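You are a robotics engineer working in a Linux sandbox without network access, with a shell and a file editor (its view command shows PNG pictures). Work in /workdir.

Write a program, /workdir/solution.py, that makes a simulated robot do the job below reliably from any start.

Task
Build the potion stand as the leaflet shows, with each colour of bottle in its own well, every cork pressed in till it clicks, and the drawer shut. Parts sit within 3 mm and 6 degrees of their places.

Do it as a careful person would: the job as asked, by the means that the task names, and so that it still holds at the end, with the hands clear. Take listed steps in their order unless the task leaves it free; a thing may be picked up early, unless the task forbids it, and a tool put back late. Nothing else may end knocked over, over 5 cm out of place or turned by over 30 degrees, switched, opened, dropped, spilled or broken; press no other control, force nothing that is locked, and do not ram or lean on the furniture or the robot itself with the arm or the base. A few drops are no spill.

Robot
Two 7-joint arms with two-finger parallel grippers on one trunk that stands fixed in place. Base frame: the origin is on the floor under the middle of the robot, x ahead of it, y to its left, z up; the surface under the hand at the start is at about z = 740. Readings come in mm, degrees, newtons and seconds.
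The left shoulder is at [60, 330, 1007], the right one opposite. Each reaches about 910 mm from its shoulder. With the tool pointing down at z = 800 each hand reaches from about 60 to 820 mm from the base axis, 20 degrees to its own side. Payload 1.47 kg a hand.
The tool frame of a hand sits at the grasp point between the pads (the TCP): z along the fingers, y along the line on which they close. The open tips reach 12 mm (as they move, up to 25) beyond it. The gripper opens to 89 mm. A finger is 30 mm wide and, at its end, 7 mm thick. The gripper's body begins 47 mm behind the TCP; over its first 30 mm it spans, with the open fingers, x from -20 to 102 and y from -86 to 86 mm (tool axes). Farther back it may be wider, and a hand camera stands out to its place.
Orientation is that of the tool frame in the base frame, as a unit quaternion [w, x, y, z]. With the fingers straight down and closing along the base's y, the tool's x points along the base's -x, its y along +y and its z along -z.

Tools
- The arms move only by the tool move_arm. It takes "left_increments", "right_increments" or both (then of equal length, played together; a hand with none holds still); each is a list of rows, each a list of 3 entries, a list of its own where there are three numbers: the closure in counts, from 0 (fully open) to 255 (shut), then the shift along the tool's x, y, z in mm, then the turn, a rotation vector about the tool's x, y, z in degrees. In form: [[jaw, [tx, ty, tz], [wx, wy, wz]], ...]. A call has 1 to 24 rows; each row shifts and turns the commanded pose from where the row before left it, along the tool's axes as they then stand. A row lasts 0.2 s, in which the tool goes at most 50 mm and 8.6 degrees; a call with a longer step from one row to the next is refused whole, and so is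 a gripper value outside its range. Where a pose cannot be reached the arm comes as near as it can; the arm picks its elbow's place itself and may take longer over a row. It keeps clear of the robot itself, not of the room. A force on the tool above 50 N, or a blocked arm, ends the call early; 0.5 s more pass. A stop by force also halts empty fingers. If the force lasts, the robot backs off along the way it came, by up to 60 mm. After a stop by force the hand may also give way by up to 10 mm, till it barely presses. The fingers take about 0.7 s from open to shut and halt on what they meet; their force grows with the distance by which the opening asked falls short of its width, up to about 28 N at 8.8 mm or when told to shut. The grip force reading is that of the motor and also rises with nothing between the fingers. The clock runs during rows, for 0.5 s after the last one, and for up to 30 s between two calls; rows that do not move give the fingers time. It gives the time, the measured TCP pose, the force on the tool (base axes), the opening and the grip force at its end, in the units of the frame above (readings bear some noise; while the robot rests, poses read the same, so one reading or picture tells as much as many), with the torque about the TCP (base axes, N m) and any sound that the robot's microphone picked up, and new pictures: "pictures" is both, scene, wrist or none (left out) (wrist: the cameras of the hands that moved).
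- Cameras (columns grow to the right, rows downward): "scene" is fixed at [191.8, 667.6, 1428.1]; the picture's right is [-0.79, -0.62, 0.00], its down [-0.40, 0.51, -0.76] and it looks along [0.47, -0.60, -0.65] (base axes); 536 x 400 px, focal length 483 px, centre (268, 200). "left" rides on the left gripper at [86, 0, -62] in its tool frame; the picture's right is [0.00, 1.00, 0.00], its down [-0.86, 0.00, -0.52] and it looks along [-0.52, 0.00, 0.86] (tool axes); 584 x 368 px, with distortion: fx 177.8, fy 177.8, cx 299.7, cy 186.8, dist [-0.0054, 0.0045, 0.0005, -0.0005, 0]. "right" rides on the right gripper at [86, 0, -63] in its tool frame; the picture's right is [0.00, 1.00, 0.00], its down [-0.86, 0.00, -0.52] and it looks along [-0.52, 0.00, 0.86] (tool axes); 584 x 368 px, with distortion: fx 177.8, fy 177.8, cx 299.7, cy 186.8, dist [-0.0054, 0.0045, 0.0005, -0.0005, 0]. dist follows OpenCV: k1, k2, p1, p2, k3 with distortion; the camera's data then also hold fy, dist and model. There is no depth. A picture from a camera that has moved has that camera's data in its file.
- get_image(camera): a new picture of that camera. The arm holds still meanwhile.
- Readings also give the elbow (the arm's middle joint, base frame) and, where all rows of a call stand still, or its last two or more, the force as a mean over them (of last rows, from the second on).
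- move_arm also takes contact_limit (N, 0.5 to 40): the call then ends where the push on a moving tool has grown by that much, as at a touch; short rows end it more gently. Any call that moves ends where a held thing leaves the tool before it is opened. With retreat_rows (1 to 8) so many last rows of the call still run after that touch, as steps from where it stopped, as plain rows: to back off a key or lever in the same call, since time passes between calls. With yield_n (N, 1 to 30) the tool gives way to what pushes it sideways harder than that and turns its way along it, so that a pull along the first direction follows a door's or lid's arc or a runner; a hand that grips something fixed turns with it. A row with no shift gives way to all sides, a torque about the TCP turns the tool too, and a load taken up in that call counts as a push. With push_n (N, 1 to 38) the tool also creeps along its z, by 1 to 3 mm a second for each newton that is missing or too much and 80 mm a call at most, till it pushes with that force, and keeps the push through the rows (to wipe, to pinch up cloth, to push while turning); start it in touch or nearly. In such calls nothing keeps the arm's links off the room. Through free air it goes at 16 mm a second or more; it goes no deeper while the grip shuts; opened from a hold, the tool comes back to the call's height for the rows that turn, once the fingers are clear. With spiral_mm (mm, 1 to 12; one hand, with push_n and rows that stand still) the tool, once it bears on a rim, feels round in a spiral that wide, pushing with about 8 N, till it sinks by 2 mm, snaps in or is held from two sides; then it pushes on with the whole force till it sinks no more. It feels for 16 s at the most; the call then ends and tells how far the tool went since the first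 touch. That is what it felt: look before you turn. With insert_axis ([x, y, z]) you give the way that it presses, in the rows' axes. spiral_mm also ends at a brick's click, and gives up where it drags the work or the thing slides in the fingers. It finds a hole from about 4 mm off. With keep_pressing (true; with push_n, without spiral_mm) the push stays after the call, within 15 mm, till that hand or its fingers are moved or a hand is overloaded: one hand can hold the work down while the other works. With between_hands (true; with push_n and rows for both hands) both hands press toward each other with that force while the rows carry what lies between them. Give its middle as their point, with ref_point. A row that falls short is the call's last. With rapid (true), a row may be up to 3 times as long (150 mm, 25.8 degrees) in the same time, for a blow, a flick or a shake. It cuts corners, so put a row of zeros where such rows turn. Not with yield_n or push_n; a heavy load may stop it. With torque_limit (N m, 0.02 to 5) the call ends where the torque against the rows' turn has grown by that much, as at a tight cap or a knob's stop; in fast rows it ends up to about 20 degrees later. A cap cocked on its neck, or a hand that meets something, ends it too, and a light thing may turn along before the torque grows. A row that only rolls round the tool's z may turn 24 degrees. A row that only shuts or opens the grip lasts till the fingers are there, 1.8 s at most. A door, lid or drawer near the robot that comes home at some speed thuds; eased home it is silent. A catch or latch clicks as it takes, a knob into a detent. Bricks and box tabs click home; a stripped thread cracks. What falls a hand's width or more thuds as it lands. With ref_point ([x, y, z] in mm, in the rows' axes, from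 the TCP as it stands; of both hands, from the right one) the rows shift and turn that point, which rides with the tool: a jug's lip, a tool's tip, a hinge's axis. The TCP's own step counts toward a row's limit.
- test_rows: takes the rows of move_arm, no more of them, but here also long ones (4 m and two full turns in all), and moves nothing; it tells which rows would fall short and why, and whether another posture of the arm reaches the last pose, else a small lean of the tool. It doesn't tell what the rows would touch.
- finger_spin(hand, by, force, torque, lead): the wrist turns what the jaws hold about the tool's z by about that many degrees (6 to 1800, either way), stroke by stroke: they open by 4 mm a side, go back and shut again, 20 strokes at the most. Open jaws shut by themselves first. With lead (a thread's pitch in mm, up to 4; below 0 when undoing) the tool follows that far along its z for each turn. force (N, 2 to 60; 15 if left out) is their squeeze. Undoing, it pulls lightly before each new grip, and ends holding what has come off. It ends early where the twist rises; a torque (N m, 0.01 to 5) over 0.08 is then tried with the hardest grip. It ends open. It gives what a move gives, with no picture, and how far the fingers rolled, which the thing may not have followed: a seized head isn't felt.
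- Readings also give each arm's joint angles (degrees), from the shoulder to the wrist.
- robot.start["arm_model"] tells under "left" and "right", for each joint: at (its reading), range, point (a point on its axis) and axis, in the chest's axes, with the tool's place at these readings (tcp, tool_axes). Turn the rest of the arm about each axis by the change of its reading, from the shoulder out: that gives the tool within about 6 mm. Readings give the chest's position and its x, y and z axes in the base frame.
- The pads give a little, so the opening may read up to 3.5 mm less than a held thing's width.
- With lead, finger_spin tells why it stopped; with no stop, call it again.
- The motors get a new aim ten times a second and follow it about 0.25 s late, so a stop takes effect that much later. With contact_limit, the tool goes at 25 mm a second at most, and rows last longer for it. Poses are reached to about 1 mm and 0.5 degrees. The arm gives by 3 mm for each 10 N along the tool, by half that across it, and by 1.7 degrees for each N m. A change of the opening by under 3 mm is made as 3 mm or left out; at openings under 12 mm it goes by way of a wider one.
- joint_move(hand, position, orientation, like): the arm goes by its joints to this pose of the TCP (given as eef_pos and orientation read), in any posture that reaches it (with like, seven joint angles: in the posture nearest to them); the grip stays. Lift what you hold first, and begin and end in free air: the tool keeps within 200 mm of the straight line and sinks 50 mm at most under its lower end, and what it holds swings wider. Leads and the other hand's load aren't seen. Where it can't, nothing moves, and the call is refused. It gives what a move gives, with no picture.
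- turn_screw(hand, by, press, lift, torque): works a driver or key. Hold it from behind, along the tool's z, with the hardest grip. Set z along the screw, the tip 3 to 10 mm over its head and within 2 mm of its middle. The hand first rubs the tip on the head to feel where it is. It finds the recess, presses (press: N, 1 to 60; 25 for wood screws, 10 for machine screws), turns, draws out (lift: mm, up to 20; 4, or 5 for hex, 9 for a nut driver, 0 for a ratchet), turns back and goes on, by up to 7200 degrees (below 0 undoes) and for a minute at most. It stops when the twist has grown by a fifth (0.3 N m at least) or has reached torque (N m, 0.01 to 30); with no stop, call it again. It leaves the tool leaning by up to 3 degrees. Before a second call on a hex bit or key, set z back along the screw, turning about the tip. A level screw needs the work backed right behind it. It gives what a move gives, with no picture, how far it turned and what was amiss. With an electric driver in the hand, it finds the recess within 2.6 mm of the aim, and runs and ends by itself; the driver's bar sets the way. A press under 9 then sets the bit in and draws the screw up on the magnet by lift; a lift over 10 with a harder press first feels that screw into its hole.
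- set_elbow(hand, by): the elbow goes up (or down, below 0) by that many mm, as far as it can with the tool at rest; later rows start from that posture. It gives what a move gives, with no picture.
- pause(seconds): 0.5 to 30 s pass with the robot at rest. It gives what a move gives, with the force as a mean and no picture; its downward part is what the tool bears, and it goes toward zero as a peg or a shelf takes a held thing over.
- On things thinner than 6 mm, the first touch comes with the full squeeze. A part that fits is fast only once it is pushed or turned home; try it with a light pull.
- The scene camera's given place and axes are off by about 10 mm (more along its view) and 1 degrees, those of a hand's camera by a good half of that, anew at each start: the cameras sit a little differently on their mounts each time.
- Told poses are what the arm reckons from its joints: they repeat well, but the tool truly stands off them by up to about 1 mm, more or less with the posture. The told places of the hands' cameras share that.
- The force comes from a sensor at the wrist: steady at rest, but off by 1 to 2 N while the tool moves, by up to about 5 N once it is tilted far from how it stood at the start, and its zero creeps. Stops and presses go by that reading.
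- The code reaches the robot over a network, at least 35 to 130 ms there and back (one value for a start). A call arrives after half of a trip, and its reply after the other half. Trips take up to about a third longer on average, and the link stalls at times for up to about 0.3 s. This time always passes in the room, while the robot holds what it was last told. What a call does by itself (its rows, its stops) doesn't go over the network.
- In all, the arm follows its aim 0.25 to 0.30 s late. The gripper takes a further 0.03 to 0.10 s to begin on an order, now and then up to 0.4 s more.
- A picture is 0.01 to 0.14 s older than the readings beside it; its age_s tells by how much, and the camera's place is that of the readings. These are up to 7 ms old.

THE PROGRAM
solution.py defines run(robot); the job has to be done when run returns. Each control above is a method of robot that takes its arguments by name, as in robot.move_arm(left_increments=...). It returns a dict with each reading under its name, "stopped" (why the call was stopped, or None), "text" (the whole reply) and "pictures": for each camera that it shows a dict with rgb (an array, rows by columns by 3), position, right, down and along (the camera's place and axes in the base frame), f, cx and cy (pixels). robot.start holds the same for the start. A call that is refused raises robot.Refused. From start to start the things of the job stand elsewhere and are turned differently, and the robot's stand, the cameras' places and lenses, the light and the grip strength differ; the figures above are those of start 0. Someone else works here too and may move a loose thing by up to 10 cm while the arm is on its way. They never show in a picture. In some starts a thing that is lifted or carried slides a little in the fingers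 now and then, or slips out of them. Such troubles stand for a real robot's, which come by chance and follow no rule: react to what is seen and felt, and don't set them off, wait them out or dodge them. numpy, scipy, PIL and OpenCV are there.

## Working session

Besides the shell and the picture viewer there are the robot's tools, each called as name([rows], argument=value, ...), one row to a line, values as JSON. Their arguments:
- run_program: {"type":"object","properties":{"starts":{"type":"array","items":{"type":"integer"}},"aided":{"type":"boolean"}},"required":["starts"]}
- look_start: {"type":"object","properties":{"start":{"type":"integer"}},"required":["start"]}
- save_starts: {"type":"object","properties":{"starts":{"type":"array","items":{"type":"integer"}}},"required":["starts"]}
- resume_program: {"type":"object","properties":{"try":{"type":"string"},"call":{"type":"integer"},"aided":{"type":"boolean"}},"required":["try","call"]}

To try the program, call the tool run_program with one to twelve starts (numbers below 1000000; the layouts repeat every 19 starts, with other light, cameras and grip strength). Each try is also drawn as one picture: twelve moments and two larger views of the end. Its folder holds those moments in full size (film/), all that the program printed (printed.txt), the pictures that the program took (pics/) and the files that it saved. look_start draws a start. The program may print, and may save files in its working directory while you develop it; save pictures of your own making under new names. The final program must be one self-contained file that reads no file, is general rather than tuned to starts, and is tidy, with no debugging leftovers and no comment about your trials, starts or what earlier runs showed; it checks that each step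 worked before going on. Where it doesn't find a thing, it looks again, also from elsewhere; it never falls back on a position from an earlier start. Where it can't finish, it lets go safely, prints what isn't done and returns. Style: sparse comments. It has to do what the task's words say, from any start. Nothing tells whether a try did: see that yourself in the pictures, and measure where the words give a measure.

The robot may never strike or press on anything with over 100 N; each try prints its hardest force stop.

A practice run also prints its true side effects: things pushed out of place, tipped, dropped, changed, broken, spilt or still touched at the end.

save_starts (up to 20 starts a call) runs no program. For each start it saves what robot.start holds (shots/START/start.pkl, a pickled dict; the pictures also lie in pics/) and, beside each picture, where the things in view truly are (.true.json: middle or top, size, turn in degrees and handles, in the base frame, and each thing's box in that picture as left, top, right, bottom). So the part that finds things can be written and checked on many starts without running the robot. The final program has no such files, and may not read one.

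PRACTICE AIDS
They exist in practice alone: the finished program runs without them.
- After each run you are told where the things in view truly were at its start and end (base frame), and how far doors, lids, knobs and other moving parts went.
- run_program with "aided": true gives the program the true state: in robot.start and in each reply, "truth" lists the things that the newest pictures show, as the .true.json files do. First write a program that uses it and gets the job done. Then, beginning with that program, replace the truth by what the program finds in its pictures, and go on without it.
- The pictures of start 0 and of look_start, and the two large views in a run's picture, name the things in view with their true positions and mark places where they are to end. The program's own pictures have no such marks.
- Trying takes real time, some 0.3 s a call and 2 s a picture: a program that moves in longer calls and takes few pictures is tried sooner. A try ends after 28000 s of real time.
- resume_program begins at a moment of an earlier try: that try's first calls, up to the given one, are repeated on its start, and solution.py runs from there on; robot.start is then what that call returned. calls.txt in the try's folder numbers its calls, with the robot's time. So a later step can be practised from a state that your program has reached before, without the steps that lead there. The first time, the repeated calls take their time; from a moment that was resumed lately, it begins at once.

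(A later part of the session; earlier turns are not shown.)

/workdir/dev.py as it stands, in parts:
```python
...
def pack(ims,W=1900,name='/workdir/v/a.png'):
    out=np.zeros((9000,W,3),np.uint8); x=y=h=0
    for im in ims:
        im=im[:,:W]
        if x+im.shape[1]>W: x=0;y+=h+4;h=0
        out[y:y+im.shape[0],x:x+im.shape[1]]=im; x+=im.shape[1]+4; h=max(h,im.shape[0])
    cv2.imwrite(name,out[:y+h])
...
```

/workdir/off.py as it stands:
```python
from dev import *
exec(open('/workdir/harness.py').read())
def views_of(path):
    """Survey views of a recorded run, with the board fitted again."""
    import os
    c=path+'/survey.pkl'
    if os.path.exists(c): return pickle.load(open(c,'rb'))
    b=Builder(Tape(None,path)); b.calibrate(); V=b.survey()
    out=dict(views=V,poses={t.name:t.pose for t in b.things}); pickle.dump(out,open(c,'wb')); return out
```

```bash
cd /workdir && cat src/30_view.py src/40_kit.py
```

```text
# ---------------------------------------------------------------- pictures

class Unknown:
    """A small rigid motion to be estimated, with the spread expected of it."""

    def __init__(self, spread):
        self.x, self.spread = np.zeros(6), np.array(spread, float)


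class Lens:
    """A camera at a place: what it would show, without a picture."""

    def __init__(self, picture, told, mount, blockers, wobble=(0.6, 0.12)):
        self.told, self.mount, self.blockers = told, mount, blockers
        self.wobble = Unknown(np.repeat(wobble, 3))
        self.focal = np.array([picture["f"], picture.get("fy", picture["f"])])
        self.centre = np.array([picture["cx"], picture["cy"]])
        self.dist = np.array(picture.get("dist", np.zeros(5)), float)
        self.size = np.array(picture["rgb"].shape[1::-1])

    @property
    def pose(self):
        return self.told @ twist(self.mount.x) @ twist(self.wobble.x)

    def pixels(self, C):
        """Pixels of points given in the camera's frame."""
        z = np.maximum(C[..., 2], 1.0)
        x, y = np.clip(C[..., 0] / z, -2.5, 2.5), np.clip(C[..., 1] / z, -2.5, 2.5)
        k1, k2, p1, p2, k3 = self.dist
        r = x * x + y * y
        g = 1 + r * (k1 + r * (k2 + r * k3))
        bent = [x * g + 2 * p1 * x * y + p2 * (r + 2 * x * x), y * g + p1 * (r + 2 * y * y) + 2 * p2 * x * y]
        return np.stack(bent, -1) * self.focal + self.centre

    def project(self, P):
        return self.pixels(carry(inv(self.pose), P))

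    def rays(self, uv):
        """Rays of unit depth through pixels, in the base frame."""
        K = np.array([[self.focal[0], 0, self.centre[0]], [0, self.focal[1], self.centre[1]], [0, 0, 1]])
        xy = cv2.undistortPoints(np.float64(uv).reshape(-1, 1, 2), K, self.dist)[:, 0]
        return np.c_[xy, np.ones(len(xy))] @ self.pose[:3, :3].T

    def shows(self, P, boxes=joined(), border=3):
        T = self.pose
        C = carry(inv(T), P)
        uv = self.pixels(C)
        ok = (C[:, 2] > 20) & (uv > border).all(1) & (uv < self.size - 1 - border).all(1)
        ok[ok] = first_hit(T[:3, 3], P[ok] - T[:3, 3], joined(self.blockers, boxes)) > 1
        return ok

    def outline(self, shape, T, others=joined(), most=None):
        """The edges of a shape that this view shows: points, pixels, normals, brighter side, lengths."""
        eye = self.pose[:3, 3]
        sight = unit(carry(inv(T), eye) - shape.samples[:, 0])
        first, second = np.einsum("nki,ni->kn", shape.samples[:, 2:], sight) > 0
        pick = np.nonzero((first ^ second) | (first & (shape.styles[:, 0] == 0)))[0]
        if most and len(pick) > most:
            pick = pick[np.linspace(0, len(pick) - 1, most).astype(int)]
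        boxes = joined(placed(grown(shape.boxes, -0.5), T), others)
        pick = pick[self.shows(carry(T, shape.samples[pick, 0]), boxes)]
        P, step, n1, n2 = (shape.samples[pick] @ T[:3, :3].T).transpose(1, 0, 2)
        P = P + T[:3, 3]
        across = unit(np.cross(step, P - eye))
        uv, along, aside = self.project(np.array([P, P + step * 0.1, P + across * 0.1]))
        along = (along - uv) * 10
        normal = unit(along[:, ::-1] * (1, -1))
        across *= np.sign(((aside - uv) * normal).sum(1))[:, None]
        brighter = np.where((first ^ second)[pick], -shape.styles[pick, 1] * np.sign((across * (n1 + n2)).sum(1)),
                            shape.styles[pick, 2] * np.sign((across * (n1 - n2)).sum(1)))
        return P, uv, normal, brighter, np.minimum(np.linalg.norm(along, axis=1) / 3, 1)


def camera_pose(picture):
    axes = np.array([picture[k] for k in ("right", "down", "along")]).T
    return frame(picture["position"], Rotation.from_matrix(axes).as_matrix())


class View(Lens):
    def __init__(self, picture, mount, blockers, wobble=(0.6, 0.12)):
        super().__init__(picture, camera_pose(picture), mount, blockers, wobble)
        rgb = np.float32(picture["rgb"])
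        self.image = cv2.GaussianBlur(rgb, (0, 0), 0.6)
        grain = np.median(np.abs(self.image - cv2.GaussianBlur(rgb, (0, 0), 1.5)))
        self.faint = 1.0 + 2.5 * grain

    def edges(self, uv, normal, brighter, reach):
        """Offsets along the normals to the nearest clear edges, and their strengths from 0 to 1."""
        s = np.arange(-np.ceil(reach) - 1, np.ceil(reach) + 1.1, 0.5)
        line = uv[:, None] + normal[:, None] * s[:, None]
        along = (normal[:, ::-1] * (1, -1))[:, None]
        profile = sum(cv2.remap(self.image, np.float32(line + k * along), None, cv2.INTER_CUBIC,
                                borderMode=cv2.BORDER_REPLICATE) for k in (-0.8, 0, 0.8)) / 3
        slope = profile[:, 2:] - profile[:, :-2]
        g = np.linalg.norm(slope, axis=2) * (slope.sum(2) * brighter[:, None] >= 0)
        left, middle, right, s = g[:, :-2], g[:, 1:-1], g[:, 2:], s[2:-2]
        peak = (middle >= left) & (middle > right)
        merit = peak * np.sqrt(np.maximum(middle - self.faint, 0)) * np.exp(-(s / reach) ** 2)
        best = np.arange(len(uv)), merit.argmax(1)
        a, b, c = left[best], middle[best], right[best]
        offset = s[best[1]] + np.clip(0.25 * (a - c) / np.minimum(a - 2 * b + c, -1e-6), -0.3, 0.3)
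        return offset, (merit[best] > 0) * np.clip((b / self.faint - 1) / 2, 0, 1)

    @cached_property
    def nearness(self):
        """For eight directions, how near each pixel is to an edge of that direction."""
        image = cv2.GaussianBlur(self.image, (0, 0), 0.6)
        gx, gy = (cv2.Sobel(image, cv2.CV_32F, *d, scale=1 / 8) for d in ((1, 0), (0, 1)))
        xx, yy, xy = (gx * gx).sum(2), (gy * gy).sum(2), (gx * gy).sum(2)
        g, angle = np.sqrt(np.hypot(xx - yy, 2 * xy)), np.arctan2(2 * xy, xx - yy) / 2
        v, u = np.float32(np.indices(g.shape))
        ridge = np.all([g >= cv2.remap(g, u + k * np.cos(angle), v + k * np.sin(angle), cv2.INTER_LINEAR)
                        for k in (-1, 1)], 0)
        g = ridge * np.maximum(g - 0.7 * self.faint, 0)
        g = g / (g + 0.5 * self.faint + 0.02 * image.mean(2))
        maps = np.float32([g * np.clip((np.abs(np.cos(angle - a)) - 0.85) / 0.11, 0, 1)
                           for a in np.arange(8) * np.pi / 8])
        for k in range(4):
            kernel = cv2.getStructuringElement(cv2.MORPH_RECT if k % 2 else cv2.MORPH_CROSS, (3, 3))
            maps = np.maximum(maps, [cv2.dilate(m, kernel) * (4 - k) / (5 - k) for m in maps])
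        return cv2.GaussianBlur(np.vstack(maps - 0.4 * maps.mean(0)), (0, 0), 0.6).reshape(maps.shape)

    def match(self, P, normal, weight):
        """Edge scores of many placings P[k] of the same outline."""
        u, v = np.clip(np.rint(self.project(P)), 0, self.size - 1).astype(int).transpose(2, 0, 1)
        direction = np.rint(np.arctan2(normal[:, 1], normal[:, 0]) * 8 / np.pi).astype(int) % 8
        return self.nearness[direction, v, u] @ weight


# ---------------------------------------------------------------- fitting shapes to pictures

class Fit(Unknown):
    """A shape near a pose; spread holds along the given axes. Only the listed views count, if any."""

    def __init__(self, shape, pose, spread, axes=np.eye(3), views=None):
        super().__init__(spread)
        self.shape, self.guess, self.views = shape, pose, views
        self.anchor = frame(pose[:3, 3], axes)
        self.support = self.seen = 0.0

    @property
    def pose(self):
        return self.anchor @ twist(self.x) @ inv(self.anchor) @ self.guess

    def boxes(self):
        return placed(grown(self.shape.boxes, 0.6), self.pose)

    def scatter(self, views, others=joined(), rounds=5, count=300):
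        """Random search for the start of the fit."""
        rng = np.random.default_rng(0)
        width = self.spread.copy()
        for _ in range(rounds):
            X = self.x + rng.normal(size=(count, 6)) * width * (np.arange(count) > 0)[:, None]
            R = self.anchor[:3, :3] @ Rotation.from_rotvec(np.radians(X[:, 3:])).as_matrix()
            score, total = -0.004 * ((X / self.spread) ** 2).sum(1), 1e-9
            matches = np.zeros(count)
            for view in self.views or views:
                P, _, normal, _, weight = view.outline(self.shape, self.pose, others, 250)
                P = carry(inv(self.anchor @ twist(self.x)), P)
                matches += view.match(P @ R.transpose(0, 2, 1) + carry(self.anchor, X[:, None, :3]), normal, weight)
                total += weight.sum()
            elite = X[np.argsort(-score - matches / total)[:count // 15]]
            self.x, width = elite[0], 0.75 * elite.std(0) + 0.2 * width


class Problem:
    """Fits seen in views: the unknowns are the fits, the views' wobble and, if asked, the cameras' mounts."""

    def __init__(self, views, fits, others=joined(), mounts=False):
        self.views, self.fits, self.others = views, fits, others
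        self.unknowns = list(dict.fromkeys(fits + [v.wobble for v in views] + [v.mount for v in views if mounts]))
        self.columns = {u: slice(6 * i, 6 * i + 6) for i, u in enumerate(self.unknowns)}
        self.prior = np.concatenate([u.spread for u in self.unknowns]) ** -2.0

    def equations(self):
        for view, (i, fit) in product(self.views, enumerate(self.fits)):
            if fit.views and view not in fit.views:
                continue
            around = joined(self.others, *[f.boxes() for f in self.fits if f is not fit])
            P, uv, normal, brighter, length = view.outline(fit.shape, fit.pose, around)
            if not len(P):
                continue
            pull = ((view.project(P + 0.1 * np.eye(3)[:, None]) - uv) * normal).sum(2).T * 10
            J = np.zeros((len(P), len(self.prior)))
            for unknown, T, sign in ((fit, fit.anchor @ twist(fit.x), 1), (view.wobble, view.pose, -1),
                                     (view.mount, view.pose, -1)):
                if unknown in self.columns:
                    lever = np.radians(np.cross(P - T[:3, 3], pull))
                    J[:, self.columns[unknown]] = sign * np.c_[pull @ T[:3, :3], lever @ T[:3, :3]]
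            yield view, (uv, normal, brighter), J, length, np.full(len(P), i)

    def solve(self, reaches=(3, 2, 1.5, 1.2)):
        """Robust least squares on the edges. Each fit learns how much of it was seen, and how well it agrees."""
        for reach in reaches:
            rows = [(*view.edges(*marks, reach), *rest) for view, marks, *rest in self.equations()]
            if not rows:
                return
            offset, strength, J, length, owner = map(np.concatenate, zip(*rows))
            x = np.concatenate([u.x for u in self.unknowns])
            step = np.zeros(len(x))
            for scale in (1.0, 0.6, 0.4, 0.35):
                weight = 4 * strength * length / (1 + ((offset - J @ step) / (scale * reach)) ** 2) ** 2
                normal = J.T @ (J * weight[:, None]) + np.diag(self.prior)
                step = np.linalg.solve(normal, J.T @ (weight * offset) - self.prior * x)
            for u in self.unknowns:
                u.x = u.x + step[self.columns[u]]
        agree = np.minimum(2 * strength, 1) * np.exp(-((offset - J @ step) / 0.8) ** 2)
        for i, fit in enumerate(self.fits):
            fit.seen = length[owner == i].sum()
            fit.support = (agree * length)[owner == i].sum() / (fit.seen + 2)

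    def doubt(self, points):
        """How uncertain the views leave the first fit's place against the others', at these points."""
        normal = np.diag(self.prior) + sum(J.T @ (J * length[:, None]) for _, _, J, length, _ in self.equations())
        covariance, worst = np.linalg.inv(normal), 0.0
        for p in points:
            A = np.zeros((3, len(normal)))
            for fit in self.fits[0], min(self.fits[1:], key=lambda f: np.linalg.norm(f.pose[:3, 3] - p)):
                R, lever = fit.anchor[:3, :3], p - fit.anchor[:3, 3]
                A[:, self.columns[fit]] = np.c_[R, np.radians(np.cross(R.T, lever)).T]
                A *= -1
            worst = max(worst, np.trace(A @ covariance @ A.T))
        return np.sqrt(worst)


# ---------------------------------------------------------------- the kit and the gripper, in mm
# Each part's frame is upright as in the finished stand: x to the back, y to the left.

XZ = frame(R=[[1, 0, 0], [0, 0, -1], [0, 1, 0]])
YZ = frame(R=[[0, 0, 1], [1, 0, 0], [0, 1, 0]])
HOLE = (0, 1, 1)
MAT_THICKNESS = 6.0
MAT_SPAN = (-200, 320), (-360, 360)
BASE_THICKNESS = 13.6


def span(middle, half):
    return middle - half, middle + half


def make_board():
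    """The mat with the leaflet and the holders; the origin is on the mat, under the base's place."""
    leaflet = shift(122.2, 0, 5.3) @ spin("y", 30)
    s = Shape(box((0, 4), span(0, 210), (-3, 296), leaflet), box((122, 300), span(0, 210), (0, 4)))
    s.rim(rectangle((-198.6, 318.5), span(0, 358.7)), 0)
    s.rim(rectangle(span(0, 210), (0, 294))[::-1], 0, -1, T=leaflet @ YZ)
    for y in (-135, 135):
        s.prism(rectangle(span(30, 56.2), span(y, 9.2)), (0, 19.5))
        s.boxes = joined(s.boxes, box(span(30, 56.2), span(y, 9.2), (0, 19.5)))
    for x, y in ((-145, 80), (-145, 140), (-152, 245), (-145, 300), (-90, 290)):
        s.rim(rectangle(span(x, 11), span(y, 11)), 6, 1, HOLE)
        s.rim(rectangle(span(x, 5), span(y, 5))[::-1], 6, 1, HOLE)
        s.boxes = joined(s.boxes, box(span(x, 11), span(y, 11), (0, 6)))
    for k in (-1, 1):
        rails = [box(span(x, 25), span(45 * k - 260, 5), (0, 13)) for x in (-145, -70)]
        s.boxes = joined(s.boxes, *rails, box(span(80, 8), span(36 * k - 255, 7), (0, 10)))
    return s


def make_base():
    s = Shape(box(span(0, 60), span(0, 85), (-BASE_THICKNESS, 0)), box((-3.5, 1), span(0, 50), (0, 8)))
    s.prism(rectangle(span(0, 60), span(0, 85)), (-13.3, 0), (0, -1, 0))
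    for y, x in product((-62, 62), (span(-30, 7.35), span(32, 13.3))):
        s.rim(rectangle(x, span(y, 3.3))[::-1], 0, 1, HOLE)
    return s


def make_side():
    blocks = [((-50, 50), (0, 34)), ((-37, -23), (-7.5, 5)), ((19, 45), (-7.5, 5)), ((-35, -21), (0, 46)),
              ((-6, 50), (0, 74)), ((7, 21), (0, 86)), ((35, 50), (0, 148)), ((35, 41), (0, 160)),
              ((44, 50), (0, 160))]
    s = Shape(*[box(x, (-3, 3), z) for x, z in blocks])
    s.prism([(-49.8, 0), (-36.9, 0), (-36.9, -7.5), (-23.1, -7.5), (-23.1, 0), (19, 0), (19, -7.5), (45, -7.5),
             (45, 0), (49.8, 0), (49.8, 159.9), (44.4, 159.9), (44.4, 147.8), (40.6, 147.8), (40.6, 159.9),
             (35.2, 159.9), (35.2, 73.8), (20.8, 73.8), (20.8, 85.8), (7.2, 85.8), (7.2, 73.8), (-5.7, 73.8),
             (-5.7, 33.7), (-21.2, 33.7), (-21.2, 45.8), (-34.8, 45.8), (-34.8, 33.7), (-49.8, 33.7)],
            (-2.85, 2.85), T=XZ)
    return s


def make_shelf(wells):
    s = Shape(box(span(0, 19), span(0, 75), (0, 10)))
    s.prism(rectangle(span(0, 19.1), span(0, 75)), (0.6, 10), (0, 0, 1))
    for y in (-62, 62):
        s.rim(rectangle(span(0, 7.2), span(y, 3.15))[::-1], 10, 1, HOLE)
    for y in wells:
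        s.rim(circle(0, y, 12.42)[::-1], 10, 1, HOLE)
    return s


def make_sign():
    blocks = [((-75, 75), (10, 26)), ((-58, 58), (0, 26)), ((-75, -66), (0, 26)), ((66, 75), (0, 26)),
              ((-34, 34), (0, 34.5)), ((-14, 14), (0, 39.5))]
    s = Shape(*[box((-1.5, 1.5), y, z) for y, z in blocks])
    notches = [p for y in (-62, 62) for p in ((y - 3.4, 0), (y - 3.4, 9.9), (y + 3.4, 9.9), (y + 3.4, 0))]
    arch = [(y, np.sqrt(108 ** 2 - y * y) - 67.8) for y in np.linspace(53.6, -53.6, 13)]
    s.prism([(-74.9, 0), *notches, (74.9, 0), (74.9, 26), *arch, (-74.9, 26)], (-1.5, 1.5), T=YZ)
    return s


def make_drawer():
    x, y, z, knob = span(0, 23), span(0, 58.3), (0, 32), shift(-23, 0, 16.2) @ spin("y", -90)
    walls = [b for k in (-1, 1) for b in (box(span(21 * k, 2), y, z), box(x, span(56.3 * k, 2), z))]
    s = Shape(box(x, y, (0, 3)), *walls, drum(5.7, (5.6, 13.7), knob))
    s.prism(rectangle(span(0, 22.9), span(0, 58.15)), (0, 31.7))
    s.rim(rectangle(span(0, 19.05), span(0, 54.3))[::-1], 31.7, 1, (0, 0, 1))
    s.lathe([(0, 5.6), (6.15, 5.6), (6.15, 13.7), (0, 13.7)], T=knob, n=16)
    return s


def make_bottle():
    s = Shape(drum(11.2, (0, 28)), drum(9.3, (0, 32)), drum(7.1, (0, 45.5)))
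    s.lathe([(0, 0.6), (11.6, 0.6), (11.6, 26.9), (10.85, 30.1), (7.6, 34.7), (7.6, 45.5), (4.75, 45.5),
             (4.75, 45.4)], [(11.6, 16.2), (11.6, 21.7)])
    return s


def make_cork():
    s = Shape(drum(7.0, (0, 12.6)), drum(4.4, (-8.2, 1)))
    s.lathe([(0, -8.2), (3.5, -8.2), (4.6, -6.7), (4.6, 0), (7.3, 0), (7.3, 12.5), (0, 12.5)])
    return s


BOARD, BASE, SIDE, SIGN = make_board(), make_base(), make_side(), make_sign()
DRAWER, BOTTLE, CORK = make_drawer(), make_bottle(), make_cork()
LOWER_SHELF, UPPER_SHELF = make_shelf((-36, 0, 36)), make_shelf((-20, 20))


def tip_reach(opening):
    return np.sqrt(55 ** 2 - (opening / 2 - 9) ** 2) - 30.04


def finger_edges(opening):
    s = Shape()
    for k in (-1, 1):
        T = shift(0, k * opening / 2, tip_reach(opening)) @ np.diag([1.0, k, 1, 1])
        dark = (1, -1, 0)
        s.edge((15.15, 2.5, -2.03), (15.15, 5, -2.03), (1, 0, 0), (0, 0, 1), dark, T, 0.6)
        if opening > 30:
            s.edge((-15.3, 0.23, -38), (-15.3, 0.23, -5), (0, -1, 0), (-1, 0, 0), dark, T)
            s.edge((-10, 0.18, -1.07), (10, 0.18, -1.07), (0, -1, 0), (0, 0, 1), dark, T)
        else:
            s.edge((7.94, 9, -11.9), (7.94, 11.5, -11.9), (1, 0, 0), (0, 0, 1), dark, T, 0.6)
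        if opening < 60:
            s.edge((17.75, 6.02, -12), (17.75, 6.02, -4), (1, 0, 0), (0, 1, 0), dark, T, 2)
            s.edge((10.66, 12.5, -36), (10.66, 12.5, -18), (1, 0, 0), (0, 1, 0), dark, T, 2)
    return s


def finger_boxes(opening, narrowest=None):
    """The fingers and their links, swept from one opening to a narrower one."""
    narrowest = opening if narrowest is None else narrowest
    a, b = narrowest / 2, opening / 2
    near, far = sorted((tip_reach(opening), tip_reach(narrowest)))
    return joined(*[box(span(0, x), (k * inner, k * outer), (near - back, far - front)) for k in (-1, 1)
                    for x, inner, outer, back, front in ((15.3, a, b + 7, 45, 0), (11, a, b + 13, 45, 12),
                                                         (19, a, b + 27, 65, 38), (19, a, min(b + 52, 86), 100, 56))])


PALM = joined(box(span(0, 29), span(0, 52), (-95, -42)), box(span(0, 38), span(0, 46), (-185, -95)))
WRIST = joined(PALM, box(span(0, 40), span(0, 40), (-290, -185)), box((-58, -30), span(0, 16), (-117, -78)),
               box((70, 111), span(0, 17), (-97, -59)), box((35, 85), span(0, 12), (-122, -85)))
```

```bash
cd /workdir && cat src/50_hand.py src/60_world.py
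```

```text
# ---------------------------------------------------------------- the hands

class Trouble(Exception):
    """A step didn't work; it may be tried again."""


class Dropped(Trouble):
    pass


class Hand:
    def __init__(self, robot, side):
        self.robot, self.side, self.chain = robot, side, Chain(robot.start, side)
        self.mount = Unknown([7, 7, 7, 0.7, 0.7, 0.7])
        self.jaw, self.load, self.grip, self.width = 0, None, None, 0.0
        self.read(robot.start)
        self.picture = robot.start["pictures"][side]
        self.camera = inv(self.pose) @ camera_pose(self.picture)

    def read(self, reply):
        w, x, y, z = reply[self.side + "_orientation"]
        self.pose = frame(reply[self.side + "_eef_pos"], Rotation.from_quat([x, y, z, w]).as_matrix())
        self.q = np.array(reply[self.side + "_joint angles"], float)
        self.force = np.array(reply[self.side + "_wrist_force"], float)
        self.opening = reply[self.side + "_opening"]
        self.stopped, self.text = reply["stopped"], reply["text"]
        if self.load:
            if self.opening < max(self.width - 4.5, 0.3 * self.width):
                thing = self.let_go()
                thing.lost = True
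                raise Dropped(f"the {thing.name} slipped out of the {self.side} hand")
            self.load.pose = self.pose @ self.grip

    def call(self, tool, **arguments):
        try:
            self.read(getattr(self.robot, tool)(**arguments))
        except self.robot.Refused as refusal:
            raise Trouble(f"{tool} was refused: {refusal}") from None

    def take(self, thing):
        self.load, self.grip, self.width = thing, inv(self.pose) @ thing.pose, self.opening

    def let_go(self):
        thing, self.load = self.load, None
        return thing

    def rows(self, steps, **options):
        rows = [[self.jaw, s[:3].tolist(), s[3:].tolist()] for s in steps]
        self.call("move_arm", **{self.side + "_increments": rows}, **options)

    def line(self, goal, pace=30.0, **options):
        """Straight to a pose; False if something stopped the hand."""
        distance, angle = gap(self.pose, goal)
        n = int(max(distance / pace, angle / 7)) + 1
        poses = [blend(self.pose, goal, i / n) for i in range(n + 1)]
        steps = [untwist(inv(a) @ b) for a, b in zip(poses, poses[1:])]
        for i in range(0, n, 24):
            self.rows(steps[i:i + 24], **options)
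            if self.stopped:
                return False
        return True

    def go(self, goal, pace=30.0, **options):
        if not self.line(goal, pace, **options) or max(gap(self.pose, goal)) > 5:
            raise Trouble(f"the {self.side} hand didn't get to its place ({self.stopped or 'out of reach'})")

    def settle(self, goal, within=0.4, tries=3):
        for _ in range(tries):
            distance, angle = gap(self.pose, goal)
            if distance < within and angle < within:
                break
            self.go(goal)

    def swing(self, goal, q):
        x, y, z, w = Rotation.from_matrix(goal[:3, :3]).as_quat().tolist()
        self.call("joint_move", hand=self.side, position=goal[:3, 3].tolist(), orientation=[w, x, y, z],
                  like=q.tolist())
        if self.stopped:
            raise Trouble(f"the {self.side} arm was stopped on its way ({self.stopped})")
        self.rest()

    def rest(self):
        self.call("pause", seconds=0.5)

    def open(self, opening):
        jaw = int(np.clip(round((88.9 - opening) / 0.3505), 0, 255)) if opening else 255
        if jaw != self.jaw:
            self.jaw = jaw
            self.rows([np.zeros(6)])

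    def boxes(self, opening=None, narrowest=None):
        return joined(finger_boxes(self.opening if opening is None else opening, narrowest), grown(WRIST, 3))

    def links(self, q):
        """Centres and radii of balls that cover the arm, for rows of joint angles."""
        _, P, axes = self.chain.forward(q)
        balls = [(P[:, 0] + (P[:, 2] - P[:, 0]) * t, 75) for t in (0.4, 0.7, 1)]
        balls += [(P[:, 3] + (P[:, 4] - P[:, 3]) * t, 85 - 25 * t) for t in np.linspace(0, 1, 6)]
        balls += [(P[:, 4] + axes[:, 5] * k, 55) for k in (-45, 45)]
        return np.stack([c for c, _ in balls], 1), np.array([r for _, r in balls])

    def solid(self, q=None):
        """The whole arm as boxes in the base frame."""
        centres, radii = self.links(self.q if q is None else q)
        balls = [box(*[span(v, 0.8 * r) for v in c]) for c, r in zip(centres[0], radii)]
        return joined(placed(self.boxes(), self.pose if q is None else self.chain.forward(q)[0][0]), *balls)

    def own_blockers(self, pose):
        return placed(joined(grown(finger_boxes(self.opening), 1.2), PALM), pose)


# ---------------------------------------------------------------- the work place, and moving about in it

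UP = np.array([0.0, 0.0, 1.0])
LIFTS = ((0, 0, 0), (0, 0, 50), (0, 0, 110), (-70, 0, 60), (-40, 0, 180), (-110, 0, 250))


def moved(T, by):
    return frame(by) @ T


class Thing:
    def __init__(self, name, shape, colour=None):
        self.name, self.shape, self.colour = name, shape, colour
        self.pose, self.lost, self.done = None, False, False

    def boxes(self):
        return placed(self.shape.boxes, self.pose)


class World:
    def __init__(self, robot):
        self.robot = robot
        self.left, self.right = self.hands = Hand(robot, "left"), Hand(robot, "right")
        self.board = Thing("board", BOARD)
        self.things = [self.board]

    def other(self, hand):
        return self.right if hand is self.left else self.left

    def height(self, p):
        """The height of the mat or the table under a point."""
        x, y, _ = carry(inv(self.board.pose), p)
        (x0, x1), (y0, y1) = MAT_SPAN
        return self.board.pose[2, 3] - (0 if x0 < x < x1 and y0 < y < y1 else MAT_THICKNESS)

    def solids(self, ignore=()):
        return joined(*[t.boxes() for t in self.things if t.pose is not None and not t.lost and t not in ignore])

    def obstacles(self, ignore=()):
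        ground = joined(box(*MAT_SPAN, (-50, 0)), box(span(0, 1500), span(0, 1500), (-300, -MAT_THICKNESS)))
        feet = [box(span(x, 72), span(y, 72), (z - 300, z + 70)) for x, y, z in (h.chain.points[0] for h in self.hands)]
        return joined(self.solids(ignore), placed(ground, self.board.pose), *feet)

    @staticmethod
    def clearance(hand, q, boxes, obstacles, poses=None):
        """The least gap between obstacles and an arm that carries these boxes through rows of joint angles."""
        poses = hand.chain.forward(q)[0] if poses is None else poses
        centres, radii = hand.links(q)
        arm = (point_gaps(centres[:, 4:].reshape(-1, 3), obstacles).min(1).reshape(len(centres), -1) - radii[4:]).min()
        return min(arm, box_gap(joined(*[placed(boxes, T) for T in poses]), obstacles))

    def straight(self, hand, q, start, goal, boxes, obstacles, margin):
        """The joint angles at the end of a straight move, or None if it is blocked or out of reach."""
        distance, angle = gap(start, goal)
        poses = np.array([blend(start, goal, t) for t in np.linspace(0, 1, int(max(distance / 12, angle / 5)) + 2)])
        Q, ok = hand.chain.solve(poses, np.tile(q, (len(poses), 1)), margin=4)
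        smooth = ok.all() and np.abs(np.diff(Q, axis=0)).max() < 14 and hand.chain.strain(Q).max() < 6
        return Q[-1] if smooth and self.clearance(hand, Q, boxes, obstacles, poses) >= margin else None

    def swings(self, hand, q0, q1, boxes, obstacles):
        """The stops of a clear move by the joints, or None."""
        Q = np.linspace(q0, q1, int(np.abs(q1 - q0).max() / 3) + 2)
        poses = hand.chain.forward(Q)[0]
        if self.clearance(hand, Q, boxes, obstacles, poses) < 18:
            return None
        for n in (1, 2, 3, 4):
            cuts = np.linspace(0, len(Q) - 1, n + 1).astype(int)
            legs = [poses[a:b + 1, :3, 3] for a, b in zip(cuts, cuts[1:])]
            if all(np.linalg.norm(p - np.linspace(p[0], p[-1], len(p)), axis=1).max() < 130
                   and p[:, 2].min() > min(p[0, 2], p[-1, 2]) - 25 for p in legs):
                return [(poses[i], Q[i]) for i in cuts[1:]]
        return None

    def route(self, hand, goal, q):
        """Legs to a pose: straight ones have no joint angles."""
        boxes = joined(hand.boxes(), *([placed(hand.load.shape.boxes, hand.grip)] if hand.load else []))
        obstacles = joined(self.obstacles([hand.load]), grown(self.other(hand).solid(), 4))
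        ends = [(hand.pose, hand.q), (goal, q)]
        margins = [min(4, self.clearance(hand, at, boxes, obstacles, [T]) - 0.5) for T, at in ends]
        if gap(hand.pose, goal)[0] < 150 and np.abs(q - hand.q).max() < 30:
            if self.straight(hand, hand.q, hand.pose, goal, boxes, obstacles, min(margins)) is not None:
                return [(goal, None)]

        @cache
        def raised(end, lift):
            T, at = ends[end]
            return self.straight(hand, at, T, moved(T, lift), boxes, obstacles, margins[end]) if any(lift) else at

        for detour, (a, b) in product((0, 120, 240), sorted(product(LIFTS, LIFTS), key=lambda p: np.abs(p).sum())):
            stops = [raised(0, a), raised(1, b)]
            if stops[0] is None or stops[1] is None:
                continue
            if detour:
                middle = np.mean(stops, axis=0)
                high, ok = hand.chain.solve(moved(hand.chain.forward(middle)[0][0], (-detour / 4, 0, detour)), middle)
                stops.insert(1, high[0])
            legs = [self.swings(hand, p, r, boxes, obstacles) for p, r in zip(stops, stops[1:])]
            if None not in legs:
                legs = sum(legs, [])
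                legs[-1] = moved(goal, b), stops[-1]
                return [(moved(hand.pose, a), None)] * any(a) + legs + [(goal, None)] * any(b)
        return None

    def travel(self, hand, goal, q=None, may_park=True):
        for q in hand.chain.postures(goal)[:3] if q is None else [q]:
            legs = self.route(hand, goal, q)
            if legs is None and may_park:
                self.park(self.other(hand))
                legs = self.route(hand, goal, q)
            if legs is not None:
                for pose, at in legs:
                    hand.go(pose) if at is None else hand.swing(pose, at)
                return
        raise Trouble(f"no clear way for the {hand.side} hand")

    def park(self, hand):
        x, y, z = hand.chain.points[0]
        pose = shift(x + 260, y * 1.2, z + 60) @ aim(-np.sign(y) * 30)
        if gap(hand.pose, pose)[0] > 10:
            self.travel(hand, pose, may_park=False)

    def lens(self, hand, pose, other_q=None):
        blockers = joined(hand.own_blockers(pose), self.other(hand).solid(other_q))
        return Lens(hand.picture, pose @ hand.camera, hand.mount, blockers)

    def look(self, hand):
        picture = self.robot.get_image(camera=hand.side)["pictures"][hand.side]
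        return View(picture, hand.mount, joined(hand.own_blockers(hand.pose), grown(self.other(hand).solid(), 1)))
```

```bash
cd /workdir && cat src/70_find.py src/80_build.py; cat t11.py; cat t7.py
```

```text
# ---------------------------------------------------------------- finding things

FIXED = [1e-3] * 6


def sweep(views, shape, seeds, half, step, others=joined(), most=200):
    """Slides each seed pose over a level grid; the best pose of each with its score, best first."""
    line = np.arange(-half, half + 0.1, step)
    grid = np.array([(x, y, 0) for x in line for y in line])
    found = []
    for seed in seeds:
        score, total = 0.0, 4.0
        for view in views:
            P, _, normal, _, weight = view.outline(shape, seed, others, most)
            if len(P):
                score, total = score + view.match(P + grid[:, None], normal, weight), total + weight.sum()
        if total > 4:
            found.append((np.max(score) / total, moved(seed, grid[np.argmax(score)])))
    return sorted(found, key=lambda f: -f[0])


def finger_fit(hand, picture):
    view = View(picture, hand.mount, joined(), (0.05, 0.03))
    return Fit(finger_edges(hand.opening), hand.pose, FIXED, views=[view])


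def align_camera(hand, fingers):
    """Where the camera really sits, from the outlines of its own fingers."""
    views = [f.views[0] for f in fingers]
    best = -1.0
    line = np.arange(-21, 22, 3.0)
    grid = np.array(list(product(line, repeat=3)))
    score = 0
    for f, view in zip(fingers, views):
        P, _, normal, _, weight = view.outline(f.shape, f.pose)
        score = score + view.match(P - (grid @ view.told[:3, :3].T)[:, None], normal, weight)
    for start in grid[np.argsort(-score)[:6]]:
        hand.mount.x = np.r_[start, 0, 0, 0]
        Problem(views, fingers, mounts=True).solve((4, 3, 2, 1.5))
        support = np.mean([f.support for f in fingers])
        if support > best:
            best, x = support, hand.mount.x
    hand.mount.x = x
    return best


def find_board(views, table):
    seeds = [shift(x, y, table + MAT_THICKNESS) @ spin("z", a)
             for x, y, a in product(range(330, 800, 80), range(-240, 250, 80), range(-12, 13, 3))]
    best = None
    for _, seed in sweep(views, BOARD, seeds, 40, 8, most=300)[:6]:
        fit = Fit(BOARD, seed, [8, 8, 4, 0.2, 0.2, 2])
        fit.scatter(views)
        for view in views:
            view.wobble = Unknown([1, 1, 1, 0.6, 0.6, 0.6])
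        Problem(views, [fit]).solve((5, 4, 3, 2, 1.5))
        if best is None or fit.support > best.support:
            best = fit
    return best


# ---------------------------------------------------------------- the job

RESTING = [2, 2, 0.5, 0.2, 0.2, 1.5]
SURVEY = {"left": [(-150, 100, 200, 0, -10), (-150, 330, 200, -25, -10), (10, 390, 190, -35, -5), (70, 280, 220, 10, -20)],
          "right": [(-150, -80, 200, 10, -10), (-130, -300, 200, 25, -10), (90, -330, 210, 0, -10)]}


class Builder(World):
    def __init__(self, robot):
        super().__init__(robot)
        self.base = Thing("base", BASE)
        self.sides = [Thing("left side", SIDE), Thing("right side", SIDE)]
        self.shelves = [Thing("three-well shelf", LOWER_SHELF), Thing("two-well shelf", UPPER_SHELF)]
        self.sign, self.drawer = Thing("sign", SIGN), Thing("drawer", DRAWER)
        self.things += [self.base, *self.sides, *self.shelves, self.sign, self.drawer]

    def calibrate(self):
        self.fingers, views = [], []
        for hand in self.hands:
            fingers = [finger_fit(hand, hand.picture)]
            first = View(hand.picture, hand.mount, joined(hand.own_blockers(hand.pose), self.other(hand).solid()))
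            for opening in (18, 50):
                hand.open(opening)
                fingers.append(finger_fit(hand, self.robot.get_image(camera=hand.side)["pictures"][hand.side]))
            hand.open(89)
            print("align", align_camera(hand, fingers), hand.mount.x)
            self.fingers += fingers
            views.append(first)
        fit = find_board(views, 740)
        print("board", fit.support, fit.seen)
        self.board.pose = fit.pose
        homes = [(0, 0, BASE_THICKNESS), (30, 135, 7.5), (30, -135, 7.5), (-145, -260, 9), (-70, -260, 9), (80, -255, 0)]
        for thing, home in zip(self.things[1:], homes):
            thing.pose = self.board.pose @ shift(*home)

    def survey(self):
        views = []
        for hand in self.hands:
            for x, y, z, heading, pitch in SURVEY[hand.side]:
                try:
                    self.travel(hand, self.board.pose @ shift(x, y, z) @ aim(heading, pitch))
                except Trouble as trouble:
                    print(trouble)
                    continue
                views.append(self.look(hand))
            self.park(hand)
        known = [t for t in self.things if t.pose is not None]
        fits = [Fit(t.shape, t.pose, [2, 2, 1, 0.3, 0.3, 0.5], views=views) for t in known]
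        Problem(views + [f.views[0] for f in self.fingers], fits + self.fingers, mounts=True).solve((4, 3, 2, 1.5, 1.2))
        for t, f in zip(known, fits):
            t.pose = f.pose
            print(t.name, f.x, f.support, f.seen)
        print([h.mount.x for h in self.hands])
        return views


def run(robot):
    builder = Builder(robot)
    builder.calibrate()
    builder.survey()
from dev import *
out=pickle.load(open('starts.pkl','rb')); im=np.full((900,1100,3),255,np.uint8); rng=np.random.default_rng(0)
def col(v,P,B):
    ok=v.shows(P,joined(placed(BOARD.boxes,B),*[placed(SIDE.boxes,B@shift(30,y,7.5)) for y in(-135,135)]))
    if ok.mean()<.5: return None
    u=np.rint(v.project(P[ok])).astype(int); return np.median(v.image[u[:,1],u[:,0]],0)
px=lambda a,b:(int(450+a*220),int(450-b*220))
for k in np.arange(-2,2.6,.5): cv2.line(im,px(k,-3),px(k,3),(220,220,220)); cv2.line(im,px(-3,k),px(3,k),(220,220,220)); cv2.putText(im,str(k),px(k,0),0,.4,(0,0,0)); cv2.putText(im,str(k),px(0,k),0,.4,(0,0,0))
for V,B,T in out:
  for v in V:
    m=col(v,carry(B,np.c_[rng.uniform(-190,110,300),rng.uniform(-350,350,300),np.zeros(300)+1]),B); print(m.round(),round(v.faint,1),end=' ')
    items=[(o['name'],np.array(o['centre'])+rng.uniform(-1,1,(40,3))*(2 if o['name']=='cork' else 5)-[0,0,4*(o['name']!='cork')]) for o in T if o['name'] in('cork','potion bottle')]
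    items+=[('wood',carry(B,[0,450,-6]+rng.uniform(-1,1,(40,3))*[50,30,0]))]
    items+=[('dr',carry(shift(*o['centre'])@spin('z',o['yaw']+90),[-14,0,16]+rng.uniform(-1,1,(40,3))*[0,50,0])) for o in T if o['name']=='herb drawer']
    items+=[('side',carry(B,[40,y,50]+rng.uniform(-1,1,(40,3))*[10,0,10])) for y in(-131,131)]+[('sign',carry(B,[78,-255,28]+rng.uniform(-1,1,(40,3))*[0,20,3])),('shelf',carry(B,[-70,-260,19]+rng.uniform(-1,1,(40,3))*[15,50,0]))]
    for n,P in items:
        c=col(v,P,B)
        if c is None: continue
        l=np.log((c+6)/(m+6)); p=px(l[0]-l[1],l[2]-l[1]); cc=tuple(float(x) for x in np.clip(c/m*130,0,255)[::-1])
        if n=='potion bottle': cv2.circle(im,p,4,cc,-1)
        else: cv2.putText(im,{'cork':'c','wood':'w','dr':'D','side':'S','sign':'g','shelf':'h'}[n],(p[0]-3,p[1]+3),0,.35,{'cork':(0,0,255),'wood':(0,0,0)}.get(n,cc))
cv2.imwrite('v/a.png',im)
from dev import *
class R: pass
def truth(st):
    seen={}
    for c in ('scene','left','right'):
        t=json.load(open(f'/workdir/shots/{st}/pics/000_{c}.true.json'))
        for o in (t if isinstance(t,list) else t.get('things',t)): seen[o['name'],tuple(o['centre'])]=o
    return list(seen.values())
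if __name__=='__main__':
  for st in range(19):
    r=R(); r.start=pickle.load(open(f'shots/{st}/start.pkl','rb')); w=World(r); t=time.time(); V=[]; out=[]
    for h in w.hands:
        s=align_camera(h,[finger_fit(h,h.picture)]); out+=[round(float(s),2),h.mount.x[:3].round(1)]
        V.append(View(h.picture,h.mount,joined(h.own_blockers(h.pose),w.other(h).solid())))
    t1=time.time(); b=find_board(V,740); tr=[o for o in truth(st) if o['name']=='potion stand base'][0]
    print(st,*out,round(b.support,2),round(b.seen),b.pose[:3,3]-[*tr['centre'][:2],746],round(yaw_of(b.pose)-tr['yaw']-90,1),round(t1-t,1),round(time.time()-t1,1))
```

```bash
cd /workdir && sed -i 's/if ok.mean()<.5: return None/if ok.mean()<(.05 if len(P)>100 else .5): return None/' t11.py && rm -f v/a.png && python t11.py 2>&1 | tail -c 1500
```

```text
[148. 149. 128.] 4.2 [135. 135. 118.] 2.6 [130. 133. 119.] 3.1 [116. 116. 100.] 3.9 [112. 113.  99.] 3.2 [117. 120. 104.] 3.3 [126. 129. 113.] 3.2 [111. 114. 101.] 3.6 [113. 120. 110.] 3.6 [ 90. 101.  98.] 4.2 [127. 128. 115.] 4.1 [136. 135. 123.] 3.0 [103. 103.  89.] 3.7 [116. 119. 104.] 4.0 [142. 143. 131.] 3.2 [140. 144. 129.] 3.5 [113. 115. 102.] 3.6 [113. 111.  96.] 4.2 [109. 114. 103.] 3.8 [81. 83. 72.] 2.8 [122. 117. 101.] 4.4 [133. 132. 117.] 3.0 [110. 110.  98.] 3.3 [119. 116.  99.] 3.6 [131. 130. 112.] 3.5 [154. 154. 135.] 3.0 [151. 149. 130.] 3.9 [143. 139. 123.] 3.0 [137. 139. 127.] 3.3 [136. 134. 117.] 3.6 [104. 106.  93.] 3.1 [125. 129. 113.] 3.1 [128. 129. 113.] 4.2 [118. 114.  98.] 3.5 [157. 161. 145.] 4.2 [156. 158. 142.] 4.5 [113. 115. 106.] 3.9 [129. 137. 127.] 3.1 
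```

View /workdir/v/a.png

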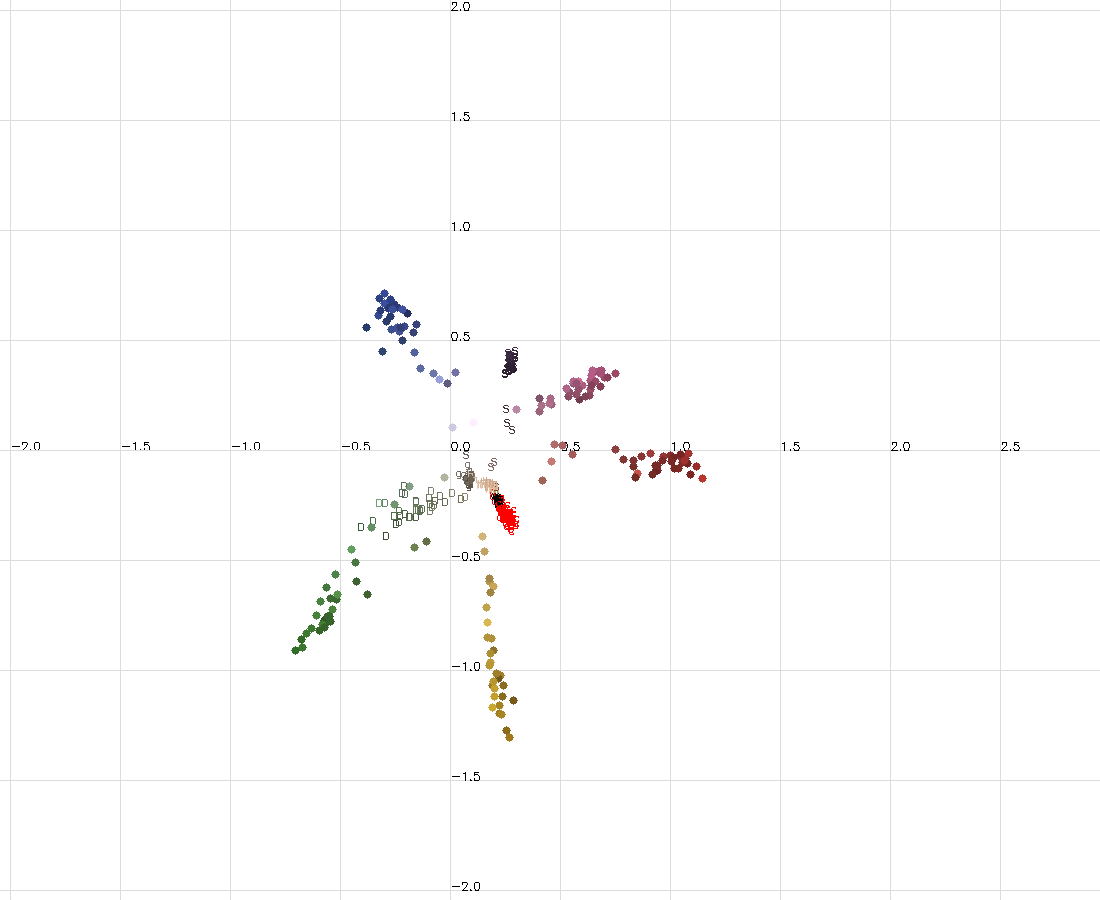

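View /workdir/start0/pics/000_scene.png

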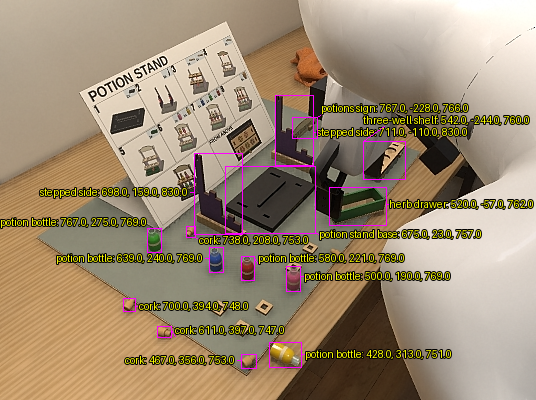

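```bash
cd /workdir && rm -f v/a.png && cat > t12.py <<'E'
from off import *
ims=[]
for st in (0,13):
    d=views_of(f'runs/008_start{st}')
    for v in d['views'][:3]+d['views'][-3:-2]:
        ims.append(np.ascontiguousarray(np.clip(v.image,0,255).astype(np.uint8)[::-1,::-1,::-1]))
pack(ims,1760)
E
python t12.py
```

```text
(no output)
```

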